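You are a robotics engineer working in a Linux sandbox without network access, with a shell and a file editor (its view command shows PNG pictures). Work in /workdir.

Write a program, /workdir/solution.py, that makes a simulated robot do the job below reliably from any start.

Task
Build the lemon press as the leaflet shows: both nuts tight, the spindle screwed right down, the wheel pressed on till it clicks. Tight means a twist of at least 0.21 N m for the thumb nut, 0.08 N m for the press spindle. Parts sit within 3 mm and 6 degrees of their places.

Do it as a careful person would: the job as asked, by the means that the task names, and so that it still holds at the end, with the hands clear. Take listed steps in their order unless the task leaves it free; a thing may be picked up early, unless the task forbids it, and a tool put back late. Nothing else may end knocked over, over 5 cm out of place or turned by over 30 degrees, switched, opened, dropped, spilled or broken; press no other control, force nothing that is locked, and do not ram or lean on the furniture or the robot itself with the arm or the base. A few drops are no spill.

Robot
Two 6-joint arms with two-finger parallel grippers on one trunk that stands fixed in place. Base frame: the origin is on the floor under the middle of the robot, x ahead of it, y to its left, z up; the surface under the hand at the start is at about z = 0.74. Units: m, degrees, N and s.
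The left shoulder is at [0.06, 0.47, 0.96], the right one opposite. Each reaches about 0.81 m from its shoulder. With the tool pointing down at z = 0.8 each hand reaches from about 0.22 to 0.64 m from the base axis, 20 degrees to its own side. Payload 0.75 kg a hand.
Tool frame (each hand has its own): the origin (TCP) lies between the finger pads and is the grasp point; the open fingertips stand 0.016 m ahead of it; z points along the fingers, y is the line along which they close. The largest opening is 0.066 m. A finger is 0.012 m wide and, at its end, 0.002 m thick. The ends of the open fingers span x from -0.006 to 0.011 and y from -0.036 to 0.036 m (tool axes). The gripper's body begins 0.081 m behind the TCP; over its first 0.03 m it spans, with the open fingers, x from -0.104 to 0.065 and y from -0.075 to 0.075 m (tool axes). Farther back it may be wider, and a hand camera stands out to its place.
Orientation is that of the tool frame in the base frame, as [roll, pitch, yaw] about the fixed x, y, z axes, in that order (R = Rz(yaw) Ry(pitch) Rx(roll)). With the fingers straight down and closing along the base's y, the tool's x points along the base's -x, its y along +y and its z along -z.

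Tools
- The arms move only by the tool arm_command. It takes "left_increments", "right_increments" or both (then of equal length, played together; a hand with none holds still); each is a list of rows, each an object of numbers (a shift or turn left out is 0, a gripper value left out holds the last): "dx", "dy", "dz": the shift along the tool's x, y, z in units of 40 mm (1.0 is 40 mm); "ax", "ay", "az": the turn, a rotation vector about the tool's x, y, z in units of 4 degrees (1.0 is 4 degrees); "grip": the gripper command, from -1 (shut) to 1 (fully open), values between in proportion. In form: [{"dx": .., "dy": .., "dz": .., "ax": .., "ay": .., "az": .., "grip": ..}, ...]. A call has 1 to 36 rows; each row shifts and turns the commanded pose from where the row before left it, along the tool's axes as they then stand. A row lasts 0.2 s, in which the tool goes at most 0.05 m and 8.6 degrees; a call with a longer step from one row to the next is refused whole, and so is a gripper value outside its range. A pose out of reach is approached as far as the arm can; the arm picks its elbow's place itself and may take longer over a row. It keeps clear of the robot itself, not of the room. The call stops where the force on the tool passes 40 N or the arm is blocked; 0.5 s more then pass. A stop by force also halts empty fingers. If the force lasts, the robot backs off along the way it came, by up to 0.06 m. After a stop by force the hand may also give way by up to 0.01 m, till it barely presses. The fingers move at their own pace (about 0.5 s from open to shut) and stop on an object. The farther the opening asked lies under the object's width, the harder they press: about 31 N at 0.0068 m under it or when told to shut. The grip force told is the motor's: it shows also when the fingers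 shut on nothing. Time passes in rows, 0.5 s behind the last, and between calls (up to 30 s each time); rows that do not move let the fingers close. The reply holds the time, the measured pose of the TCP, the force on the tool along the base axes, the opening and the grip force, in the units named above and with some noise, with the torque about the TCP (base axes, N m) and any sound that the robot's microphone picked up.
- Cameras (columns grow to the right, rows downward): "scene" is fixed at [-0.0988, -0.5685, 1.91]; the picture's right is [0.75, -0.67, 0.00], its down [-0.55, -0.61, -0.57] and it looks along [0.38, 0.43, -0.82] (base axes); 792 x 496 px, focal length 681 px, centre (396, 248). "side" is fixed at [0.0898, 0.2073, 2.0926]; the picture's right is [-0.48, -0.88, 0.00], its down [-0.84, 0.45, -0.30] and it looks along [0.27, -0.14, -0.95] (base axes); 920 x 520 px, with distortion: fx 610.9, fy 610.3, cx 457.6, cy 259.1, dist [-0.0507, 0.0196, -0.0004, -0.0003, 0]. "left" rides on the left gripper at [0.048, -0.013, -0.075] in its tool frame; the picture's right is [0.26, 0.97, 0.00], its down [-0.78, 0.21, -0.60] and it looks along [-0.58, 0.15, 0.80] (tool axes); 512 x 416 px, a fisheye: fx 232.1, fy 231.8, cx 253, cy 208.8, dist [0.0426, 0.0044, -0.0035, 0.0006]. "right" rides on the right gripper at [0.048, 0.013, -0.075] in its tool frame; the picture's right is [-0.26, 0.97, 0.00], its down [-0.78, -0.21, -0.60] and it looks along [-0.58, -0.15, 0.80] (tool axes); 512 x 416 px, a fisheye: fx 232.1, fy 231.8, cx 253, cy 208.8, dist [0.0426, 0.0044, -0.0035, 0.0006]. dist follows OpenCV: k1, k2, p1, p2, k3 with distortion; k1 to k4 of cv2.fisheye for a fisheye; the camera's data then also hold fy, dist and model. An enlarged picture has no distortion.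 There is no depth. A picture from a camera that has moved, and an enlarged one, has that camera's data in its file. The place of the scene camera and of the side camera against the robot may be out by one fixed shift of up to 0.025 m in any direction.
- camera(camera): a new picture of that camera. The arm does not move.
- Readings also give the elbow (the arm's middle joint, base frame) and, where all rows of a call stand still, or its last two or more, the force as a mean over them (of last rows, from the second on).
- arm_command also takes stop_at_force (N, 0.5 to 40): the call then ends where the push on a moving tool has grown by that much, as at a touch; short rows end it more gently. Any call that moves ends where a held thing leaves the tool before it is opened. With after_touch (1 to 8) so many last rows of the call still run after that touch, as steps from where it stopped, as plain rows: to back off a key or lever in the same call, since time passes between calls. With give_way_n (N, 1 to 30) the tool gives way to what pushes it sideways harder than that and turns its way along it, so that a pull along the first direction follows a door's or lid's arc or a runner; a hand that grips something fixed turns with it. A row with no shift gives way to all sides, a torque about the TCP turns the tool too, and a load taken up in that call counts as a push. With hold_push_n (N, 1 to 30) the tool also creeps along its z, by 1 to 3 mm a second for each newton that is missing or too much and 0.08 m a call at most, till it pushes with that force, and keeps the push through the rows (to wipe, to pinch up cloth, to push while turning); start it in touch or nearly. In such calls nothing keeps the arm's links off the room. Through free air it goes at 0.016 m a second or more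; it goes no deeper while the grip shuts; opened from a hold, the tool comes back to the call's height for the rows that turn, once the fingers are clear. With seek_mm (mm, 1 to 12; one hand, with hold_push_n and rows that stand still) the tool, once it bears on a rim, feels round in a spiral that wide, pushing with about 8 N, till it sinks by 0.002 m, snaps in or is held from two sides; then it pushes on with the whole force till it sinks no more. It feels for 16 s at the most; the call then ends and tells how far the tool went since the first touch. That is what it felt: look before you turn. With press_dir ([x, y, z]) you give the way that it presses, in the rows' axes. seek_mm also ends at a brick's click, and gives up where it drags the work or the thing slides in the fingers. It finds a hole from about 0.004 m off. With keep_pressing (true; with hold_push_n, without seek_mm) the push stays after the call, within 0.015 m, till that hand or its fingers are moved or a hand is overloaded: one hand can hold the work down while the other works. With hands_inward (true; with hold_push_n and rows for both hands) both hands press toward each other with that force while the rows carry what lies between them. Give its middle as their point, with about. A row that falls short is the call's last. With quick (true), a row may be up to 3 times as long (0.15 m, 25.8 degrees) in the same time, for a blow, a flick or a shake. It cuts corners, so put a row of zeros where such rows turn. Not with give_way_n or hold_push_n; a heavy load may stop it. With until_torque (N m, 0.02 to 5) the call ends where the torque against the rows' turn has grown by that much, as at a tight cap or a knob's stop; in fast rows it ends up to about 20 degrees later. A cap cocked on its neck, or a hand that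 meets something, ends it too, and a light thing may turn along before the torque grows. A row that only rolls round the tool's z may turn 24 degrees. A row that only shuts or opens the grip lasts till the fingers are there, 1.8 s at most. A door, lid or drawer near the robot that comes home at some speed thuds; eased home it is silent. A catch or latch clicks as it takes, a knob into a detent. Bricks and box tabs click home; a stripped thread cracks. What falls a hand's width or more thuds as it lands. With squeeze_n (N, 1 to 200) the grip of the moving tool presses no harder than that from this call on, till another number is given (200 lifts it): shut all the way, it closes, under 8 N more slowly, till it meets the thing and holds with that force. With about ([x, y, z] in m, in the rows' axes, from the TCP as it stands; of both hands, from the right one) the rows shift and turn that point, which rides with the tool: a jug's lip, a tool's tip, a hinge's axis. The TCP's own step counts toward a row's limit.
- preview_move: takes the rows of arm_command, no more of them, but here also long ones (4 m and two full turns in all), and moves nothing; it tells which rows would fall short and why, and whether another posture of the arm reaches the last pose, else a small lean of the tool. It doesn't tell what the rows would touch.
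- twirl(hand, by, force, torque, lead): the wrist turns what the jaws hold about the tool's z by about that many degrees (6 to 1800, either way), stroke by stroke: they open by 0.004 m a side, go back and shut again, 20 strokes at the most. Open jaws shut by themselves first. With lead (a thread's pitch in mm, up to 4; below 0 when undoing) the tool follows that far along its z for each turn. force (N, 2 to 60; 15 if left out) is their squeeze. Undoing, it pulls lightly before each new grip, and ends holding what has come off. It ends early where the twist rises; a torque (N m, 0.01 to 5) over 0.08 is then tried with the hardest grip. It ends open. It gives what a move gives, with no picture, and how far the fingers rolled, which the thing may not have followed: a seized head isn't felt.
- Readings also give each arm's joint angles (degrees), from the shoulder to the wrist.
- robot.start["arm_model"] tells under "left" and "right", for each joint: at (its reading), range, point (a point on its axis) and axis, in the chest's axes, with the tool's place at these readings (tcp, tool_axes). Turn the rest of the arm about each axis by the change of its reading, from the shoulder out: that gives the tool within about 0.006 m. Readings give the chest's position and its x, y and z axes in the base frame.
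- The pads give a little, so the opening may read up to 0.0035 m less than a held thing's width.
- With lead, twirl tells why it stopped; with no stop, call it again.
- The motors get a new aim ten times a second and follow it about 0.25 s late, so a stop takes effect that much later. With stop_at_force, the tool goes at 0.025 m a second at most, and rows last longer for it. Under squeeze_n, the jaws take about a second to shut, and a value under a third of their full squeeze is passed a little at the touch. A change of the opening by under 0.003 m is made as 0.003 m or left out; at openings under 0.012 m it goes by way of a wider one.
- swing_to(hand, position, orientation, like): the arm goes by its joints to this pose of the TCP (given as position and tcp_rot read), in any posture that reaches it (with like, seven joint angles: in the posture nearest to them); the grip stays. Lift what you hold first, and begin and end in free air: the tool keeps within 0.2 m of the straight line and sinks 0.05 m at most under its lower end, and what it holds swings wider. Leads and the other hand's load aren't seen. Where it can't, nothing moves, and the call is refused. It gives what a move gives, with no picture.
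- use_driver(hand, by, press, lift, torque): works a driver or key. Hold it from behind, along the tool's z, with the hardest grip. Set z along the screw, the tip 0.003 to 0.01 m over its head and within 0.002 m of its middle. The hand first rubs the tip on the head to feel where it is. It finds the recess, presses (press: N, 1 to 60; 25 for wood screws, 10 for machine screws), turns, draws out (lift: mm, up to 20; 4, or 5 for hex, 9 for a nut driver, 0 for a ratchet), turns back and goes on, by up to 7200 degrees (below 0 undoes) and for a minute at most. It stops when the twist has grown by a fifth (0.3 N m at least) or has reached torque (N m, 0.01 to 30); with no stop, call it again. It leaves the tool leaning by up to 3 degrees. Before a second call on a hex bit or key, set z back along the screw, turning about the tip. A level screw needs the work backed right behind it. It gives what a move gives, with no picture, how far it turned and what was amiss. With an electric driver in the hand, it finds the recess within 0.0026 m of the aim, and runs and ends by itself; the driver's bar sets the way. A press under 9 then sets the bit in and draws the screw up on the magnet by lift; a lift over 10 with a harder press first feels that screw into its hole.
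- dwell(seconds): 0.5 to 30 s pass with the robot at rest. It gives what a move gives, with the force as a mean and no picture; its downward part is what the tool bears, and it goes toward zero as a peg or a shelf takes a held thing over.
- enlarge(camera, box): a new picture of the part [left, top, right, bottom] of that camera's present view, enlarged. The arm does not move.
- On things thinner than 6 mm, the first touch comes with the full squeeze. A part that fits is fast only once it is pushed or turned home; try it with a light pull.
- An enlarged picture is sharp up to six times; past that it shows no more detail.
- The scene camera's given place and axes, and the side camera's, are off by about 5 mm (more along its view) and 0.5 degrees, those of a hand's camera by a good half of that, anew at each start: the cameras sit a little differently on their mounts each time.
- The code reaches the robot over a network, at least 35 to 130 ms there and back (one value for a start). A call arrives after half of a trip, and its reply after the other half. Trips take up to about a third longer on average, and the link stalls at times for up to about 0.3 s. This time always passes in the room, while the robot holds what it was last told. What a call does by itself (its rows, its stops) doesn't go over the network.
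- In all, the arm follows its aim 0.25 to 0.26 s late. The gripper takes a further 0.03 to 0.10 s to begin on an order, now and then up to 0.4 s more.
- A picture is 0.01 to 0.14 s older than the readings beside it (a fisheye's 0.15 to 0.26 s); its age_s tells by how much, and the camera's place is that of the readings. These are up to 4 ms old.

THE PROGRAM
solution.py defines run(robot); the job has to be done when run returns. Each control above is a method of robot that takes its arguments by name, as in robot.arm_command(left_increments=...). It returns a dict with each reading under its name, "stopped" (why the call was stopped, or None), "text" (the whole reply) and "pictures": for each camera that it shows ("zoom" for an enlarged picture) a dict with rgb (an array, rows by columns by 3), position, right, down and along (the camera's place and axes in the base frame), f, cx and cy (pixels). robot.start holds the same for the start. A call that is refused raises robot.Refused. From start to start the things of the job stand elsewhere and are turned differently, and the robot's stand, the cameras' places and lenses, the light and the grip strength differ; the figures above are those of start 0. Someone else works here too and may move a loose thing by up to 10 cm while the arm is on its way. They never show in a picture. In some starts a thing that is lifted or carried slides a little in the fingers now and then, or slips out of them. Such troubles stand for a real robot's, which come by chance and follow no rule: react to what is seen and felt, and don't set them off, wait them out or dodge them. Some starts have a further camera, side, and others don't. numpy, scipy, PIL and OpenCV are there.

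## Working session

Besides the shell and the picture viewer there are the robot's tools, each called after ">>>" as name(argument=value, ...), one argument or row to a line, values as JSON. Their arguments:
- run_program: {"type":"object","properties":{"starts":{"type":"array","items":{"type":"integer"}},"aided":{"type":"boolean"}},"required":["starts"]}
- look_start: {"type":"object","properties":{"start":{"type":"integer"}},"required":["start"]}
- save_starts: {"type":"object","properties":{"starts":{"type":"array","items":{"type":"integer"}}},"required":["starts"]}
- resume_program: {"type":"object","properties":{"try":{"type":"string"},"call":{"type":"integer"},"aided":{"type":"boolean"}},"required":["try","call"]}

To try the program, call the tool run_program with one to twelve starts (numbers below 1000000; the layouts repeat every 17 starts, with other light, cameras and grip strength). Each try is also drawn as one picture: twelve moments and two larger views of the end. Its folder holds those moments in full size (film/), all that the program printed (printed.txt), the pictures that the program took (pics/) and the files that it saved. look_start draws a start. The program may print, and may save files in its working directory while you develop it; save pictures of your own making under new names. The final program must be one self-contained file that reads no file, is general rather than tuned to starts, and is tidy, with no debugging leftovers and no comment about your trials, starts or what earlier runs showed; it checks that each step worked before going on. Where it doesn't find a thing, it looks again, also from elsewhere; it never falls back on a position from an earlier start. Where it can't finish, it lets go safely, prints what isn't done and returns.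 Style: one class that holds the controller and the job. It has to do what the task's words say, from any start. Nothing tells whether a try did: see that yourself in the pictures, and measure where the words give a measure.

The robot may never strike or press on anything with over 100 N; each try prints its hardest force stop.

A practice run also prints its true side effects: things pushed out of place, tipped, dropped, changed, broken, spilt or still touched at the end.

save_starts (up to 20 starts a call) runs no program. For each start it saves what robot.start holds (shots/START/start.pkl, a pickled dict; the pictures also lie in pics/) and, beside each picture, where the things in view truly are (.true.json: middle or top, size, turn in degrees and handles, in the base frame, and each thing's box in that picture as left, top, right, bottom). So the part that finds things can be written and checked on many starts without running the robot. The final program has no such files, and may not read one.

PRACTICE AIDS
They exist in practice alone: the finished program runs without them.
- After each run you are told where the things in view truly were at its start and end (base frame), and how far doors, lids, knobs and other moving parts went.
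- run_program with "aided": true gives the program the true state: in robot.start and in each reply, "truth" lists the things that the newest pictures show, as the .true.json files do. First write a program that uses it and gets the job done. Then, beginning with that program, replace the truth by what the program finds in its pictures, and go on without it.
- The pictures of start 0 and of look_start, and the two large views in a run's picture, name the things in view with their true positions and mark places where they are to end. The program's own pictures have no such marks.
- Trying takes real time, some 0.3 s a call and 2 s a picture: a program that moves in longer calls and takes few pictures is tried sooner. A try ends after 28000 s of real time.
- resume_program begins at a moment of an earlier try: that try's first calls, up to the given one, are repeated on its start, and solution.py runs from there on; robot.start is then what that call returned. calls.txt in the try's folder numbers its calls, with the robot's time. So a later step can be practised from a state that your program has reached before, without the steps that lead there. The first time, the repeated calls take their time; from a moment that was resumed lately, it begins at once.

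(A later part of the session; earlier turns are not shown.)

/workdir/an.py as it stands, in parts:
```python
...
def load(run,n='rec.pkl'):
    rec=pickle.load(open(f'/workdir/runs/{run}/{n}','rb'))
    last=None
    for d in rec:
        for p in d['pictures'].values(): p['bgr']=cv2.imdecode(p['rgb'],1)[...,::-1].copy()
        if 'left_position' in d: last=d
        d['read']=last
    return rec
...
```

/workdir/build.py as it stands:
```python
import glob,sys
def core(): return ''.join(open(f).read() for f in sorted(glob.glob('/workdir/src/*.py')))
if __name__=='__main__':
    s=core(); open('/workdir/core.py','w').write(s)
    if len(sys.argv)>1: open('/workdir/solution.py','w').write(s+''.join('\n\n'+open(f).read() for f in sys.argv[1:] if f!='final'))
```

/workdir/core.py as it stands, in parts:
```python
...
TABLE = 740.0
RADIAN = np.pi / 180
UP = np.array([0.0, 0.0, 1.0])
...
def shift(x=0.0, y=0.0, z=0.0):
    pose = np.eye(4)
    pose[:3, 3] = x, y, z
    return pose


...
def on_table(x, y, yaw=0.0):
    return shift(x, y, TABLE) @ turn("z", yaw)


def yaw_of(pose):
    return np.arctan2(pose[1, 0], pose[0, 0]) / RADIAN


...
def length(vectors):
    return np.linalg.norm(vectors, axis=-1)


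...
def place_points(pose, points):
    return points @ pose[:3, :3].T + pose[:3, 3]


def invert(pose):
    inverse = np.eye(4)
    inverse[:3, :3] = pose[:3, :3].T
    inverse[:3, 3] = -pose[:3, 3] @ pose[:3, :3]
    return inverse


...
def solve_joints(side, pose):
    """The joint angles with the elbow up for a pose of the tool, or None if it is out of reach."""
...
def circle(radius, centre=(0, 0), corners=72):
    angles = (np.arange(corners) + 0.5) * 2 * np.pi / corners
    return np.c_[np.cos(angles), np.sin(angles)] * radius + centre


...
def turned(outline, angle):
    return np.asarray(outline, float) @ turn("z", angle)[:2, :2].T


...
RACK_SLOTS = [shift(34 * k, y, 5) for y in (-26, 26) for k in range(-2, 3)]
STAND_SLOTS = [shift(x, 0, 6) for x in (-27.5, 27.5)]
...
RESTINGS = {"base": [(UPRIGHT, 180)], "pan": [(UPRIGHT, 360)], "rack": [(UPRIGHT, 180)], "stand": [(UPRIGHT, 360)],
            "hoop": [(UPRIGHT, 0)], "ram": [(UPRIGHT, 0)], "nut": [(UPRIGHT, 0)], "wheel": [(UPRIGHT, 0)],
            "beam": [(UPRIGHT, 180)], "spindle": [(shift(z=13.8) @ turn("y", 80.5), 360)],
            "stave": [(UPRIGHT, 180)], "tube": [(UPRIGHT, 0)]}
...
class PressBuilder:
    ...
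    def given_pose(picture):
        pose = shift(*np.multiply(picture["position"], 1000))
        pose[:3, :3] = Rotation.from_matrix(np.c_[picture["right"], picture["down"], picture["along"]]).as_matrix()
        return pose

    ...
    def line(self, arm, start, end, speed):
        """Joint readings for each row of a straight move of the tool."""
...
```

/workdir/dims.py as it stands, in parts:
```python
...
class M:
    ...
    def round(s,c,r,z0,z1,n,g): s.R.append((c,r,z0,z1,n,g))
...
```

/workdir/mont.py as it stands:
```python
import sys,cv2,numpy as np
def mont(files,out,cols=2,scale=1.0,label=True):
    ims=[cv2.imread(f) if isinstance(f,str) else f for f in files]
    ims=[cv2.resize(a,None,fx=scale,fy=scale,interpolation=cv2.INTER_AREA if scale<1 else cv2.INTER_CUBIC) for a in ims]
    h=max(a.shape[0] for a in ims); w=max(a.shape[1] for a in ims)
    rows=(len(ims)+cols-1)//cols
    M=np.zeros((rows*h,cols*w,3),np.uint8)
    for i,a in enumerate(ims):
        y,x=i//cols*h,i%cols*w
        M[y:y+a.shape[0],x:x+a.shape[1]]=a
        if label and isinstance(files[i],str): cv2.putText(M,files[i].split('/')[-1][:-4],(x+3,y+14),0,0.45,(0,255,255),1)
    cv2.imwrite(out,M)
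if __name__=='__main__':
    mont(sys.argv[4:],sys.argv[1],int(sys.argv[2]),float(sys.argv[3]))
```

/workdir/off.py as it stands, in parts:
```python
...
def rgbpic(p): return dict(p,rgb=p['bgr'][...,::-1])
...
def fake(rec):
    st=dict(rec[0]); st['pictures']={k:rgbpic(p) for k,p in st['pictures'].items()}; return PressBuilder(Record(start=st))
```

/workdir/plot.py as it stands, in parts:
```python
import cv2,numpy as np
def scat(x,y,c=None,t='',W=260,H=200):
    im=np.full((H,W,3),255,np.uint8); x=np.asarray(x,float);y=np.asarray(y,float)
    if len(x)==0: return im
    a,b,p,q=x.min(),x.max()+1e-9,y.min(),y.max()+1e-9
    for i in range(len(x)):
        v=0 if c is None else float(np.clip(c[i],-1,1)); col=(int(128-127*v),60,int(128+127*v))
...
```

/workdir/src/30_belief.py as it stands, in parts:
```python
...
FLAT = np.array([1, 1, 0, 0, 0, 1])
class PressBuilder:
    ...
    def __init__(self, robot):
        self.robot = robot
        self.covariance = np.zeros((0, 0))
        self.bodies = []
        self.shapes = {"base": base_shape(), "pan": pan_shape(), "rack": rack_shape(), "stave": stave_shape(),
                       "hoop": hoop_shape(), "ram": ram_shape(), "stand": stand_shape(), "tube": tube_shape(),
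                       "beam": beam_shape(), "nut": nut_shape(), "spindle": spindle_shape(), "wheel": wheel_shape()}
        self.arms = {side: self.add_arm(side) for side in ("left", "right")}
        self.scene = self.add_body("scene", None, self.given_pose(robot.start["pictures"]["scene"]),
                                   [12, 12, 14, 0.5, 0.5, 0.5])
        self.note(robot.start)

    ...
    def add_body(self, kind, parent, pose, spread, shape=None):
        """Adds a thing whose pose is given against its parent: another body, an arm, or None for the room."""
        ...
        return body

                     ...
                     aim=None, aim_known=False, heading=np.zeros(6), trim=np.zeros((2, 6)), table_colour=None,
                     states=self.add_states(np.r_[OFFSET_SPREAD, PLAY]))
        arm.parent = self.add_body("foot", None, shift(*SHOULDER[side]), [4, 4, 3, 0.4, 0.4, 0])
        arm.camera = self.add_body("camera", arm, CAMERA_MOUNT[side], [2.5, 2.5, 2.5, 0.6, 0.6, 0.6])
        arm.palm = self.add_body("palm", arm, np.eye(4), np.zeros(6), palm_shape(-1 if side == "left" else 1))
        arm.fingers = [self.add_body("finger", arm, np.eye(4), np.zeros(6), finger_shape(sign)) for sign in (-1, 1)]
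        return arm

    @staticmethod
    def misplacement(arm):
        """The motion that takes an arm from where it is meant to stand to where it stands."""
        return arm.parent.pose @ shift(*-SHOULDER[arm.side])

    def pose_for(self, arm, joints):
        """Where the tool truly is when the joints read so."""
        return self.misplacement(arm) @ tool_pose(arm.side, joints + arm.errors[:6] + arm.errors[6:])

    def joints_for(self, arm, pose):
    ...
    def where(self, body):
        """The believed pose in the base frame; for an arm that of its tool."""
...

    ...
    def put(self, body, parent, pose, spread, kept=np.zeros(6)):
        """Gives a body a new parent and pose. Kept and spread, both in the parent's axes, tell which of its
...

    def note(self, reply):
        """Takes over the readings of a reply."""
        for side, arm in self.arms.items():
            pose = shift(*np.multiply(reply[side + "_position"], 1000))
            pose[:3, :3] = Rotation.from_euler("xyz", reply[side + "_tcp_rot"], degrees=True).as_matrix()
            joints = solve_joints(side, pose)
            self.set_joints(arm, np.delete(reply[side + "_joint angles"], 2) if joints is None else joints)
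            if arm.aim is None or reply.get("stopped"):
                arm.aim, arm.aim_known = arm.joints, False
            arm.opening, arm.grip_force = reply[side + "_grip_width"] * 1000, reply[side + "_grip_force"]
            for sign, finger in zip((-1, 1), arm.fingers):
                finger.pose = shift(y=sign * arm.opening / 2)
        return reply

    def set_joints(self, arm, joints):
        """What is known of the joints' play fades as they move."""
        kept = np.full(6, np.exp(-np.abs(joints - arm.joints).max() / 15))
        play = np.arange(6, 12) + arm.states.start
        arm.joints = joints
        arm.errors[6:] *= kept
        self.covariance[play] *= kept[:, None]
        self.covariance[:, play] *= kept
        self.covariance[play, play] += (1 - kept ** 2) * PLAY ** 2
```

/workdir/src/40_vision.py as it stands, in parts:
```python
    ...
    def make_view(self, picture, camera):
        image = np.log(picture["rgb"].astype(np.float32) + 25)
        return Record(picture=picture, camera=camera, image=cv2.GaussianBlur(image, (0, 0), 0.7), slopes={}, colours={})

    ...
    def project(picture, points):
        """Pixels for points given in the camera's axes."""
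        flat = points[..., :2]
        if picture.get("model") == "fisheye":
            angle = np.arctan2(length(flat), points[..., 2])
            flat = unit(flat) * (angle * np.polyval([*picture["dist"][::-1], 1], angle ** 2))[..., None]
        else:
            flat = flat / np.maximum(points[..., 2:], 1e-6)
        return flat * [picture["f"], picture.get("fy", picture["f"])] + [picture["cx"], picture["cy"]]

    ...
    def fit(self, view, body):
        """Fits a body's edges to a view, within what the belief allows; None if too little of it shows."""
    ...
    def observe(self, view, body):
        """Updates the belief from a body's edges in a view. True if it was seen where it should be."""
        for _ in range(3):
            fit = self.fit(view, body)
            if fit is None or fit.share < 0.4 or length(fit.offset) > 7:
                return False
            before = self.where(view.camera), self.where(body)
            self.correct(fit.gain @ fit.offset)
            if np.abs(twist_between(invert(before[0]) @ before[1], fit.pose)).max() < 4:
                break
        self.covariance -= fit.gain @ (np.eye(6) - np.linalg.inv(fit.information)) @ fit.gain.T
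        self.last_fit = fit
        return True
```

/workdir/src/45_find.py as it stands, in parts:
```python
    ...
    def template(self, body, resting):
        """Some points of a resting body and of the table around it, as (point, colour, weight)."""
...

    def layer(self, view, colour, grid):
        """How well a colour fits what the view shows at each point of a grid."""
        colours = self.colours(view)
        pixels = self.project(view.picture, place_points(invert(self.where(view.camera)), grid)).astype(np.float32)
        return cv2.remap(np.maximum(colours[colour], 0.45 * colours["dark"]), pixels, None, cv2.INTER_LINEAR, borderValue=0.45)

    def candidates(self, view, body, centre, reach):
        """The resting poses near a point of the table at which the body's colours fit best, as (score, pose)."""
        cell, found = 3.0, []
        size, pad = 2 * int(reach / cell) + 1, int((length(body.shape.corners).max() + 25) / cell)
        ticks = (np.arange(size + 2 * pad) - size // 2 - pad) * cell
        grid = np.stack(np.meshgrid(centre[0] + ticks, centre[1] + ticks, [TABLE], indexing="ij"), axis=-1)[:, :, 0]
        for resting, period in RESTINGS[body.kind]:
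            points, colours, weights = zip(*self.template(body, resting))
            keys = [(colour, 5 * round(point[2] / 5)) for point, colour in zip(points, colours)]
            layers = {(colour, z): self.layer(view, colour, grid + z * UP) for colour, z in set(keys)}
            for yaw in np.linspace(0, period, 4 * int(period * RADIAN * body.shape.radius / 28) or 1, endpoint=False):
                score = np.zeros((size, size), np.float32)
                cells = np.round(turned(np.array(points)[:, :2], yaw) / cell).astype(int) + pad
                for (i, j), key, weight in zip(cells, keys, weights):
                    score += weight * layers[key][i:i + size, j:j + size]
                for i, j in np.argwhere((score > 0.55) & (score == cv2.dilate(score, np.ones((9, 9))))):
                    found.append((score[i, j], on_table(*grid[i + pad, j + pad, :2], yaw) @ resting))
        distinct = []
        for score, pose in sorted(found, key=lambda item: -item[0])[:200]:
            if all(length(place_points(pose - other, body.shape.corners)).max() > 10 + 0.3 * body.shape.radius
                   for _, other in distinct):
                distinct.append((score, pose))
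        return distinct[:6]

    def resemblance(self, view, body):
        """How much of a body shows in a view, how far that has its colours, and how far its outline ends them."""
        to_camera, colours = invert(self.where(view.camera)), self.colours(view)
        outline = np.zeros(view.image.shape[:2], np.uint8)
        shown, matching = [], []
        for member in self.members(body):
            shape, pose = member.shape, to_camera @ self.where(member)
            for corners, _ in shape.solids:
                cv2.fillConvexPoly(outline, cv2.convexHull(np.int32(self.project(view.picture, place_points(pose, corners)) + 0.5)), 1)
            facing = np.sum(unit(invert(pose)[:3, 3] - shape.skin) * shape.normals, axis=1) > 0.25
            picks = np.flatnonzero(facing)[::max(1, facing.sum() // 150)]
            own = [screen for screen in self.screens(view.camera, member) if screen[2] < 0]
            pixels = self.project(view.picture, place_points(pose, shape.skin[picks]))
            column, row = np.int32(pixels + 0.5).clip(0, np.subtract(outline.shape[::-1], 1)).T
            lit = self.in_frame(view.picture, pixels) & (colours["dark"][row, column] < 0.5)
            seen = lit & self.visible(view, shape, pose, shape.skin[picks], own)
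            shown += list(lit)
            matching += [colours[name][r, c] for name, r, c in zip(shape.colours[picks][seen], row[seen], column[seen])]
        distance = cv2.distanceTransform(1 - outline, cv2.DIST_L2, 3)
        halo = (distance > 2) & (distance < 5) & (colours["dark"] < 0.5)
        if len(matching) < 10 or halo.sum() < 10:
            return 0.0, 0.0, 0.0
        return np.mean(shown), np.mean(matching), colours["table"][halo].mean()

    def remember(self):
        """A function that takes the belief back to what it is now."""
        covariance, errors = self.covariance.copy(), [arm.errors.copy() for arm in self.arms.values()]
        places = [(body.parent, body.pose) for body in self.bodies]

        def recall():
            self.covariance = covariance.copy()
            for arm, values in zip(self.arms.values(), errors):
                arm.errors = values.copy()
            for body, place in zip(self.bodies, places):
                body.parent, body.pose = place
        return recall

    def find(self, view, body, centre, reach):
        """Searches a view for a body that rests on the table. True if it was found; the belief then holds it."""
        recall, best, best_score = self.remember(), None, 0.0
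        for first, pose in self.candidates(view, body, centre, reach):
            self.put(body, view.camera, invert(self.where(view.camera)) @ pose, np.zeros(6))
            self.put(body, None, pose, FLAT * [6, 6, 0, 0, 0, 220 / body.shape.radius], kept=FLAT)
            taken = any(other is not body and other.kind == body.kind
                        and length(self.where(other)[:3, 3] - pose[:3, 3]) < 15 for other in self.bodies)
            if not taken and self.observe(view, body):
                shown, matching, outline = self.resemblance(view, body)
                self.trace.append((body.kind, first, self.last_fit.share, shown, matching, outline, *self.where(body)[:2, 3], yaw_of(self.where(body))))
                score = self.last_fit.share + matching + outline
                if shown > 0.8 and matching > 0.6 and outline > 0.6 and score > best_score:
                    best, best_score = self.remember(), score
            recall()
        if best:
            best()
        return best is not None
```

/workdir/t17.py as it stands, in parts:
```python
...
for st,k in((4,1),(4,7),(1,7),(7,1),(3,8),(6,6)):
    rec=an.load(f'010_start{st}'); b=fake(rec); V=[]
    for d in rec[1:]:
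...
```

```bash
cd /workdir && python3 - <<'EOF'
p='/workdir/src/45_find.py'; s=open(p).read()
a=s.index('    def layer(self'); b=s.index('    def resemblance(')
s=s[:a]+'''    def layer(self, view, colour, grid):
        """How well a colour fits what the view shows at each point of a grid."""
        colours = self.colours(view)
        pixels = self.project(view.picture, place_points(invert(self.where(view.camera)), grid)).astype(np.float32)
        return cv2.remap(np.maximum(colours[colour], 0.45 * colours["dark"]), pixels, None, cv2.INTER_LINEAR, borderValue=0.45)

    def candidates(self, view, body, restings):
        """The resting poses at which the body's colours fit a view best, as (score, pose, view)."""
        self.revisit(view)
        camera, cell, found = self.where(view.camera), 3.0, []
        height = camera[2, 3] - TABLE
        centre = camera[:2, 3] + 0.6 * height * camera[:2, 2]
        size, pad = 2 * int((60 + 0.7 * height) / cell) + 1, int((length(body.shape.corners).max() + 25) / cell)
        ticks = (np.arange(size + 2 * pad) - size // 2 - pad) * cell
        grid = np.stack(np.meshgrid(centre[0] + ticks, centre[1] + ticks, [TABLE], indexing="ij"), axis=-1)[:, :, 0]
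        for resting, period in restings:
            points, colours, weights = zip(*self.template(body, resting))
            keys = [(colour, 5 * round(point[2] / 5)) for point, colour in zip(points, colours)]
            layers = {(colour, z): self.layer(view, colour, np.float32(grid + z * UP)) for colour, z in set(keys)}
            for yaw in np.linspace(0, period, 4 * int(period * RADIAN * body.shape.radius / 28) or 1, endpoint=False):
                score = np.zeros((size, size), np.float32)
                cells = np.round(turned(np.array(points)[:, :2], yaw) / cell).astype(int) + pad
                for (i, j), key, weight in zip(cells, keys, weights):
                    score += weight * layers[key][i:i + size, j:j + size]
                for i, j in np.argwhere((score > 0.52) & (score == cv2.dilate(score, np.ones((9, 9))))):
                    found.append((score[i, j], on_table(*grid[i + pad, j + pad, :2], yaw) @ resting, view))
        return found

'''+s[b:]
a=s.index('    def find(self')
s=s[:a]+'''    def evidence(self, view, body):
        """Updates the belief from a view that may show the body. Positive if it does, negative if it should and does not."""
        self.revisit(view)
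        distance = length(self.where(body)[:3, 3] - self.where(view.camera)[:3, 3])
        if distance > 450 + body.shape.radius or self.resemblance(view, body)[0] < 0.5:
            return 0.0
        recall = self.remember()
        share = self.observe(view, body)
        shown, matching, outline = self.resemblance(view, body)
        score = min(share + matching + outline - 1.9, 4 * (matching - 0.5))
        self.trace.append(np.round([distance / 1000, share, shown, matching, outline], 2))
        if score <= 0 or not share:
            recall()
            score = -0.3
        return score * shown ** 2 * 350 / max(distance, 200)

    def find(self, body, views, restings):
        """Searches views for a body that rests on the table. True if it was found; the belief then holds it."""
        others = [self.where(other) @ shift(*other.shape.middle) for other in self.bodies if other.shape and other is not body]
        guesses = []
        for guess in sorted((guess for view in views for guess in self.candidates(view, body, restings)), key=lambda guess: -guess[0]):
            if len(guesses) == 6 or (guesses and guess[0] < guesses[0][0] - 0.15):
                break
            middle = place_points(guess[1], body.shape.middle)
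            if (all(length(middle - other[:3, 3]) > 20 for other in others)
                    and all(length(place_points(guess[1] - other[1], body.shape.corners)).max() > 12 + 0.3 * body.shape.radius
                            for other in guesses)):
                guesses.append(guess)
        recall = best = self.remember()
        best_score = 0.15
        for first_score, pose, first in guesses:
            self.revisit(first)
            self.put(body, first.camera, invert(self.where(first.camera)) @ pose, np.zeros(6))
            self.put(body, None, pose, FLAT * [6, 6, 0, 0, 0, 220 / body.shape.radius], kept=FLAT)
            self.trace = []
            score = self.evidence(first, body)
            if score > 0:
                score += sum(self.evidence(view, body) for view in views if view is not first)
            self.traces.append((first_score, score, np.round([*self.where(body)[:2, 3], yaw_of(self.where(body))]), self.trace))
            if score > best_score:
                best, best_score = self.remember(), score
            recall()
        best()
        self.revisit(self.latest)
        return best is not recall

'''
open(p,'w').write(s)
p='/workdir/src/40_vision.py'; s=open(p).read()
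s=s.replace("        self.last_fit = fit\n        return True","        return fit.share").replace("                return False","                return 0.0")
s=s.replace('''"""Updates the belief from a body's edges in a view. True if it was seen where it should be."""''','''"""Updates the belief from a body's edges in a view. Gives the share of them that it saw, or 0 for too few."""''')
s=s.replace("slopes={}, colours={})","slopes={}, colours={},\n                      stances=self.latest.stances)")
s=s.replace('''    @staticmethod
    def project(''','''    def revisit(self, moment):
        """Poses the arms, in the belief, as they stood at a view or a reply."""
        for arm, (joints, opening) in zip(self.arms.values(), moment.stances):
            self.set_joints(arm, joints)
            for sign, finger in zip((-1, 1), arm.fingers):
                finger.pose = shift(y=sign * opening / 2)

    @staticmethod
    def project(''')
s=s.replace("(angle * np.polyval([*picture[\"dist\"][::-1], 1], angle ** 2))","(angle + sum(k * angle ** (2 * n + 3) for n, k in enumerate(picture[\"dist\"])))") if 0 else s
open(p,'w').write(s)
p='/workdir/src/30_belief.py'; s=open(p).read()
a=s.index('    def note('); b=s.index('    def set_joints')
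s=s[:a]+'''    def note(self, reply):
        """Takes over the readings of a reply."""
        self.latest = Record(stances=[])
        for side, arm in self.arms.items():
            pose = shift(*np.multiply(reply[side + "_position"], 1000))
            pose[:3, :3] = Rotation.from_euler("xyz", reply[side + "_tcp_rot"], degrees=True).as_matrix()
            joints = solve_joints(side, pose)
            if joints is None:
                joints = np.delete(reply[side + "_joint angles"], 2)
            if arm.aim is None or reply.get("stopped"):
                arm.aim, arm.aim_known = joints, False
            arm.opening, arm.grip_force = reply[side + "_grip_width"] * 1000, reply[side + "_grip_force"]
            self.latest.stances.append((joints, arm.opening))
        self.revisit(self.latest)
        return reply

'''+s[b:]
open(p,'w').write(s)
p='/workdir/src/45_find.py'; s=open(p).read()
s=s.replace('''        places = [(body.parent, body.pose) for body in self.bodies]

        def recall():
            self.covariance = covariance.copy()
            for arm, values in zip(self.arms.values(), errors):
                arm.errors = values.copy()
''','''        places = [(body.parent, body.pose) for body in self.bodies]

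        def recall():
            self.covariance = covariance.copy()
            for arm, (joints, values) in zip(self.arms.values(), errors):
                arm.joints, arm.errors = joints, values.copy()
''').replace("[arm.errors.copy() for arm in self.arms.values()]","[(arm.joints, arm.errors.copy()) for arm in self.arms.values()]")
open(p,'w').write(s)
EOF
cat > t18.py <<'EOF'
from off import *
import sys
AWAY=shift(0,0,-5000)
def survey(st,verbose=False):
    rec=an.load(f'010_start{st}'); b=fake(rec)
    B=[b.add_body(k,None,AWAY,np.zeros(6)) for k in 'base rack pan stand beam wheel hoop ram nut nut spindle'.split()]
    for s in RACK_SLOTS: b.add_body('stave',B[1],s,[.4,.4,.1,.2,.2,1])
    for s in STAND_SLOTS: b.add_body('tube',B[3],s,[.4,.4,.1,.2,.2,1])
    D=[d for d in rec[1:] if d['tag']=='survey' and d['pictures']]; V=[]
    for k in (2,1,0,8,7,6):
        d=D[k]; b.note(d['read']); h=d['args']['camera']; V.append(b.make_view(rgbpic(d['pictures'][h]),b.arms[h].camera))
    t0=time.time(); out=[]
    for o in B:
        b.traces=[]; ok=b.find(o,V,RESTINGS[o.kind][:1]); T=sorted(b.traces,key=lambda t:-t[1])
        out.append(f"{o.kind}{'' if ok else '!!'} {T[0][2] if T else ''} "+'/'.join(f'{t[1]:.2f}' for t in T[:3]))
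        if verbose and (o.kind in verbose):
            for t in T: print(o.kind,round(t[0],2),round(t[1],2),t[2],*t[3])
    print(st,round(time.time()-t0),'; '.join(out)); return b,B,V,rec
if __name__=='__main__':
    for st in map(int,sys.argv[2:]): survey(st,sys.argv[1])
EOF
(python3 t18.py x 0 1 2 3 4 > v/o1.txt 2>&1 & OMP_NUM_THREADS=1 python3 t18.py x 5 6 7 8 > v/o2.txt 2>&1; wait); cat v/o1.txt v/o2.txt
```

```text
0 26 base [469.  -6.  89.] 1.44/-0.19/-0.20; rack [406. 285.  82.] 1.86/0.00/0.00; pan [ 357. -220.   86.] 0.98/0.94/0.57; stand [ 643. -317. -102.] 0.51/0.05/-0.14; beam!! [498.  86. 176.] -0.24/-0.25/-0.25; wheel [ 370. -389.    0.] 0.76; hoop [537. 228.  -1.] 1.11/0.00; ram [588. 351.  -0.] 1.03/0.00/0.00; nut [339.  18. -62.] 2.40/2.00; nut [328. -53.  -4.] 1.99/-0.17; spindle [ 502. -449.  114.] 0.65/-0.27/-0.27
1 26 base [472. 120.  93.] 1.74/1.71/1.69; rack [322. 364.  86.] 0.90/0.00/0.00; pan [ 336. -129.  102.] 1.51/0.39/0.26; stand [ 597. -165.  -90.] 0.83/0.00/0.00; beam [ 505. -209.  103.] 2.13/-0.23/-0.24; wheel [ 391. -310.    1.] 0.54; hoop [488. 372.  -1.] 1.28; ram [639. 462.   0.] 0.48/0.00/0.00; nut [310.  60.  44.] 1.73/0.03/-0.29; nut!! [301. 234.  -1.] 0.04/0.00/0.00; spindle!! [ 686. -179. -101.] 0.00/-0.23/-0.27
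2 24 base [486.  67.  88.] 1.51/-0.24/-0.24; rack [334. 326. 105.] 1.03/0.00/0.00; pan [ 396. -159.  -89.] 1.60/1.10/0.84; stand [ 600. -194.  -83.] 0.82/0.00/0.00; beam!! [500. -37. 176.] -0.22/-0.23/-0.23; wheel [ 421. -328.    1.] 0.67; hoop [491. 323.  -0.] 1.24; ram [639. 417.  -1.] 0.95/-0.28; nut [298.   6.  24.] 2.44/2.09; nut [348.  79. -45.] 2.10; spindle [ 618. -350.  127.] 0.64/-0.27/-0.27
3 23 base [459.  62.  82.] 1.73/-0.24/-0.25; rack [338. 347.  93.] 1.11/0.22/0.00; pan [ 407. -216.  -61.] 1.60/1.31/0.77; stand [ 659. -226.  -62.] 0.32/0.00/0.00; beam [ 621. -388.    3.] 1.01/-0.07/-0.22; wheel [ 368. -391.   -1.] 0.71; hoop [490. 249.   0.] 1.56; ram [484. 411.  -0.] 1.04/0.00/0.00; nut [308.  38.  17.] 2.05/0.54; nut [282. 144.  17.] 0.53/-0.18/-0.28; spindle [ 537. -161.  -87.] 0.61/-0.23/-0.24
4 19 base [480. 137.  90.] 1.83/-0.22/-0.23; rack [408. 400. 116.] 1.39/0.00/0.00; pan [ 461. -108.   91.] 0.86/0.58/0.40; stand [ 660. -186.  -71.] 0.49/0.08/0.05; beam [ 519. -374.  171.] 0.98/-0.23/-0.23; wheel [ 431. -261.   -0.] 1.00; hoop [563. 317.  -0.] 0.69/0.00/0.00; ram [582. 442.  -0.] 1.08/0.00/-0.26; nut [350. -67.   8.] 1.48/1.32/-0.25; nut [347. 106. -51.] 1.48/-0.27; spindle!! [ 536. -274.  -79.] -0.24/-0.27/-0.33
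5 24 base [452.  54.  93.] 1.51/1.50/-0.27; rack [386. 313.  90.] 1.30/0.00/0.00; pan [ 384. -183.  -92.] 0.98/0.76/0.54; stand [ 681. -190.  -89.] 0.27/0.00/0.00; beam [ 532. -391.  166.] 1.02/-0.22/-0.29; wheel [ 342. -362.   -1.] 0.28; hoop [512. 258.  -0.] 1.13; ram [575. 451.  -1.] 0.91/0.00/-0.27; nut [303. -26.  21.] 2.05/1.62/-0.11; nut [293. 107.   2.] 1.61/-0.12/-0.28; spindle!! [ 511. -200. -169.] 0.00/0.00/-0.12
6 24 base [521. -34.  93.] 1.32/-0.20/-0.20; rack [380. 199.  92.] 1.48/0.00/0.00; pan [ 437. -254.  -76.] 1.02/0.50/0.23; stand [ 666. -347.  -94.] 0.30/0.00/0.00; beam [ 564. -287.   91.] 0.51/-0.24/-0.25; wheel [ 410. -512.   -1.] 0.32; hoop [536. 188.  -2.] 1.12/0.00; ram!! [634. 331.   0.] 0.00/0.00/-0.22; nut [381. -22.  27.] 1.72/1.49/-0.25; nut [385.  56.  35.] 1.54/-0.25; spindle [ 518. -519.  -82.] 0.66/-0.29/-0.29
7 24 base [498.  -6.  82.] 1.45/-0.15/-0.17; rack [407. 268.  91.] 1.62/0.00/-0.09; pan [ 361. -246.   90.] 0.78/0.28/0.23; stand!! [262. 205. -91.] 0.09/0.03/0.00; beam!! [504. -36.  56.] -0.23/-0.24/-0.26; wheel [ 389. -446.    0.] 0.73; hoop [555. 229.   1.] 1.03/0.00; ram [634. 350.  -1.] 0.99/0.00/-0.18; nut [331. -27.  22.] 2.31/2.17; nut [329.  33. -27.] 2.16/-0.26; spindle [ 610. -449.   83.] 0.38/-0.22/-0.29
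8 23 base [463. 169.  75.] 1.92/-0.16/-0.22; rack [337. 418. 101.] 0.90/0.00/0.00; pan [332. -56.  91.] 1.46/0.94/0.80; stand [606. -95. -87.] 0.71/0.70/0.00; beam!! [ 280. -749.   90.] -0.18/-0.22/-0.24; wheel [ 475. -304.    1.] 0.98; hoop [495. 390.   2.] 1.19/0.00/-0.31; ram [581. 515.  -1.] 0.90/0.00/0.00; nut [305.  89.  44.] 1.75/1.08/0.00; nut [313. 169. -53.] 1.02/0.00/-0.29; spindle!! [ 611. -272. -143.] 0.14/-0.12/-0.28
```

```bash
cd /workdir
cat > t19.py <<'EOF'
from off import *
ims=[]
for st in range(17):
    S=pickle.load(open(f'shots/{st}/start.pkl','rb')); p=S['pictures']['scene']
    import json,glob
    tr=json.load(open(glob.glob(f'shots/{st}/pics/*scene.true.json')[0])); tr=tr if isinstance(tr,list) else tr.get('things',tr)
    X,Y=np.meshgrid(np.arange(800,180,-2.),np.arange(620,-660,-2.),indexing='ij'); P=np.stack([X,Y,X*0+740],-1)
    u=PressBuilder.project(p,place_points(invert(PressBuilder.given_pose(p)),P)).astype(np.float32)
    im=cv2.remap(p['rgb'][...,::-1],u,None,cv2.INTER_LINEAR); im=np.clip(255*(im/255.)**.8,0,255).astype(np.uint8)
    px=lambda x,y:(int((620-y)/2),int((800-x)/2))
    for y in(470,-470): cv2.circle(im,px(60,y),int(560/2),(0,255,255),1)
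    for x in range(200,800,100): cv2.line(im,px(x,620),px(x,590),(0,0,255),1); cv2.line(im,px(x,15),px(x,-15),(0,0,255),1)
    cv2.putText(im,str(st),(3,20),0,.7,(0,255,0),2); ims.append(im)
mont(ims,'v/a.png',3,1.0)
EOF
python3 t19.py
```

```text
(no output)
```

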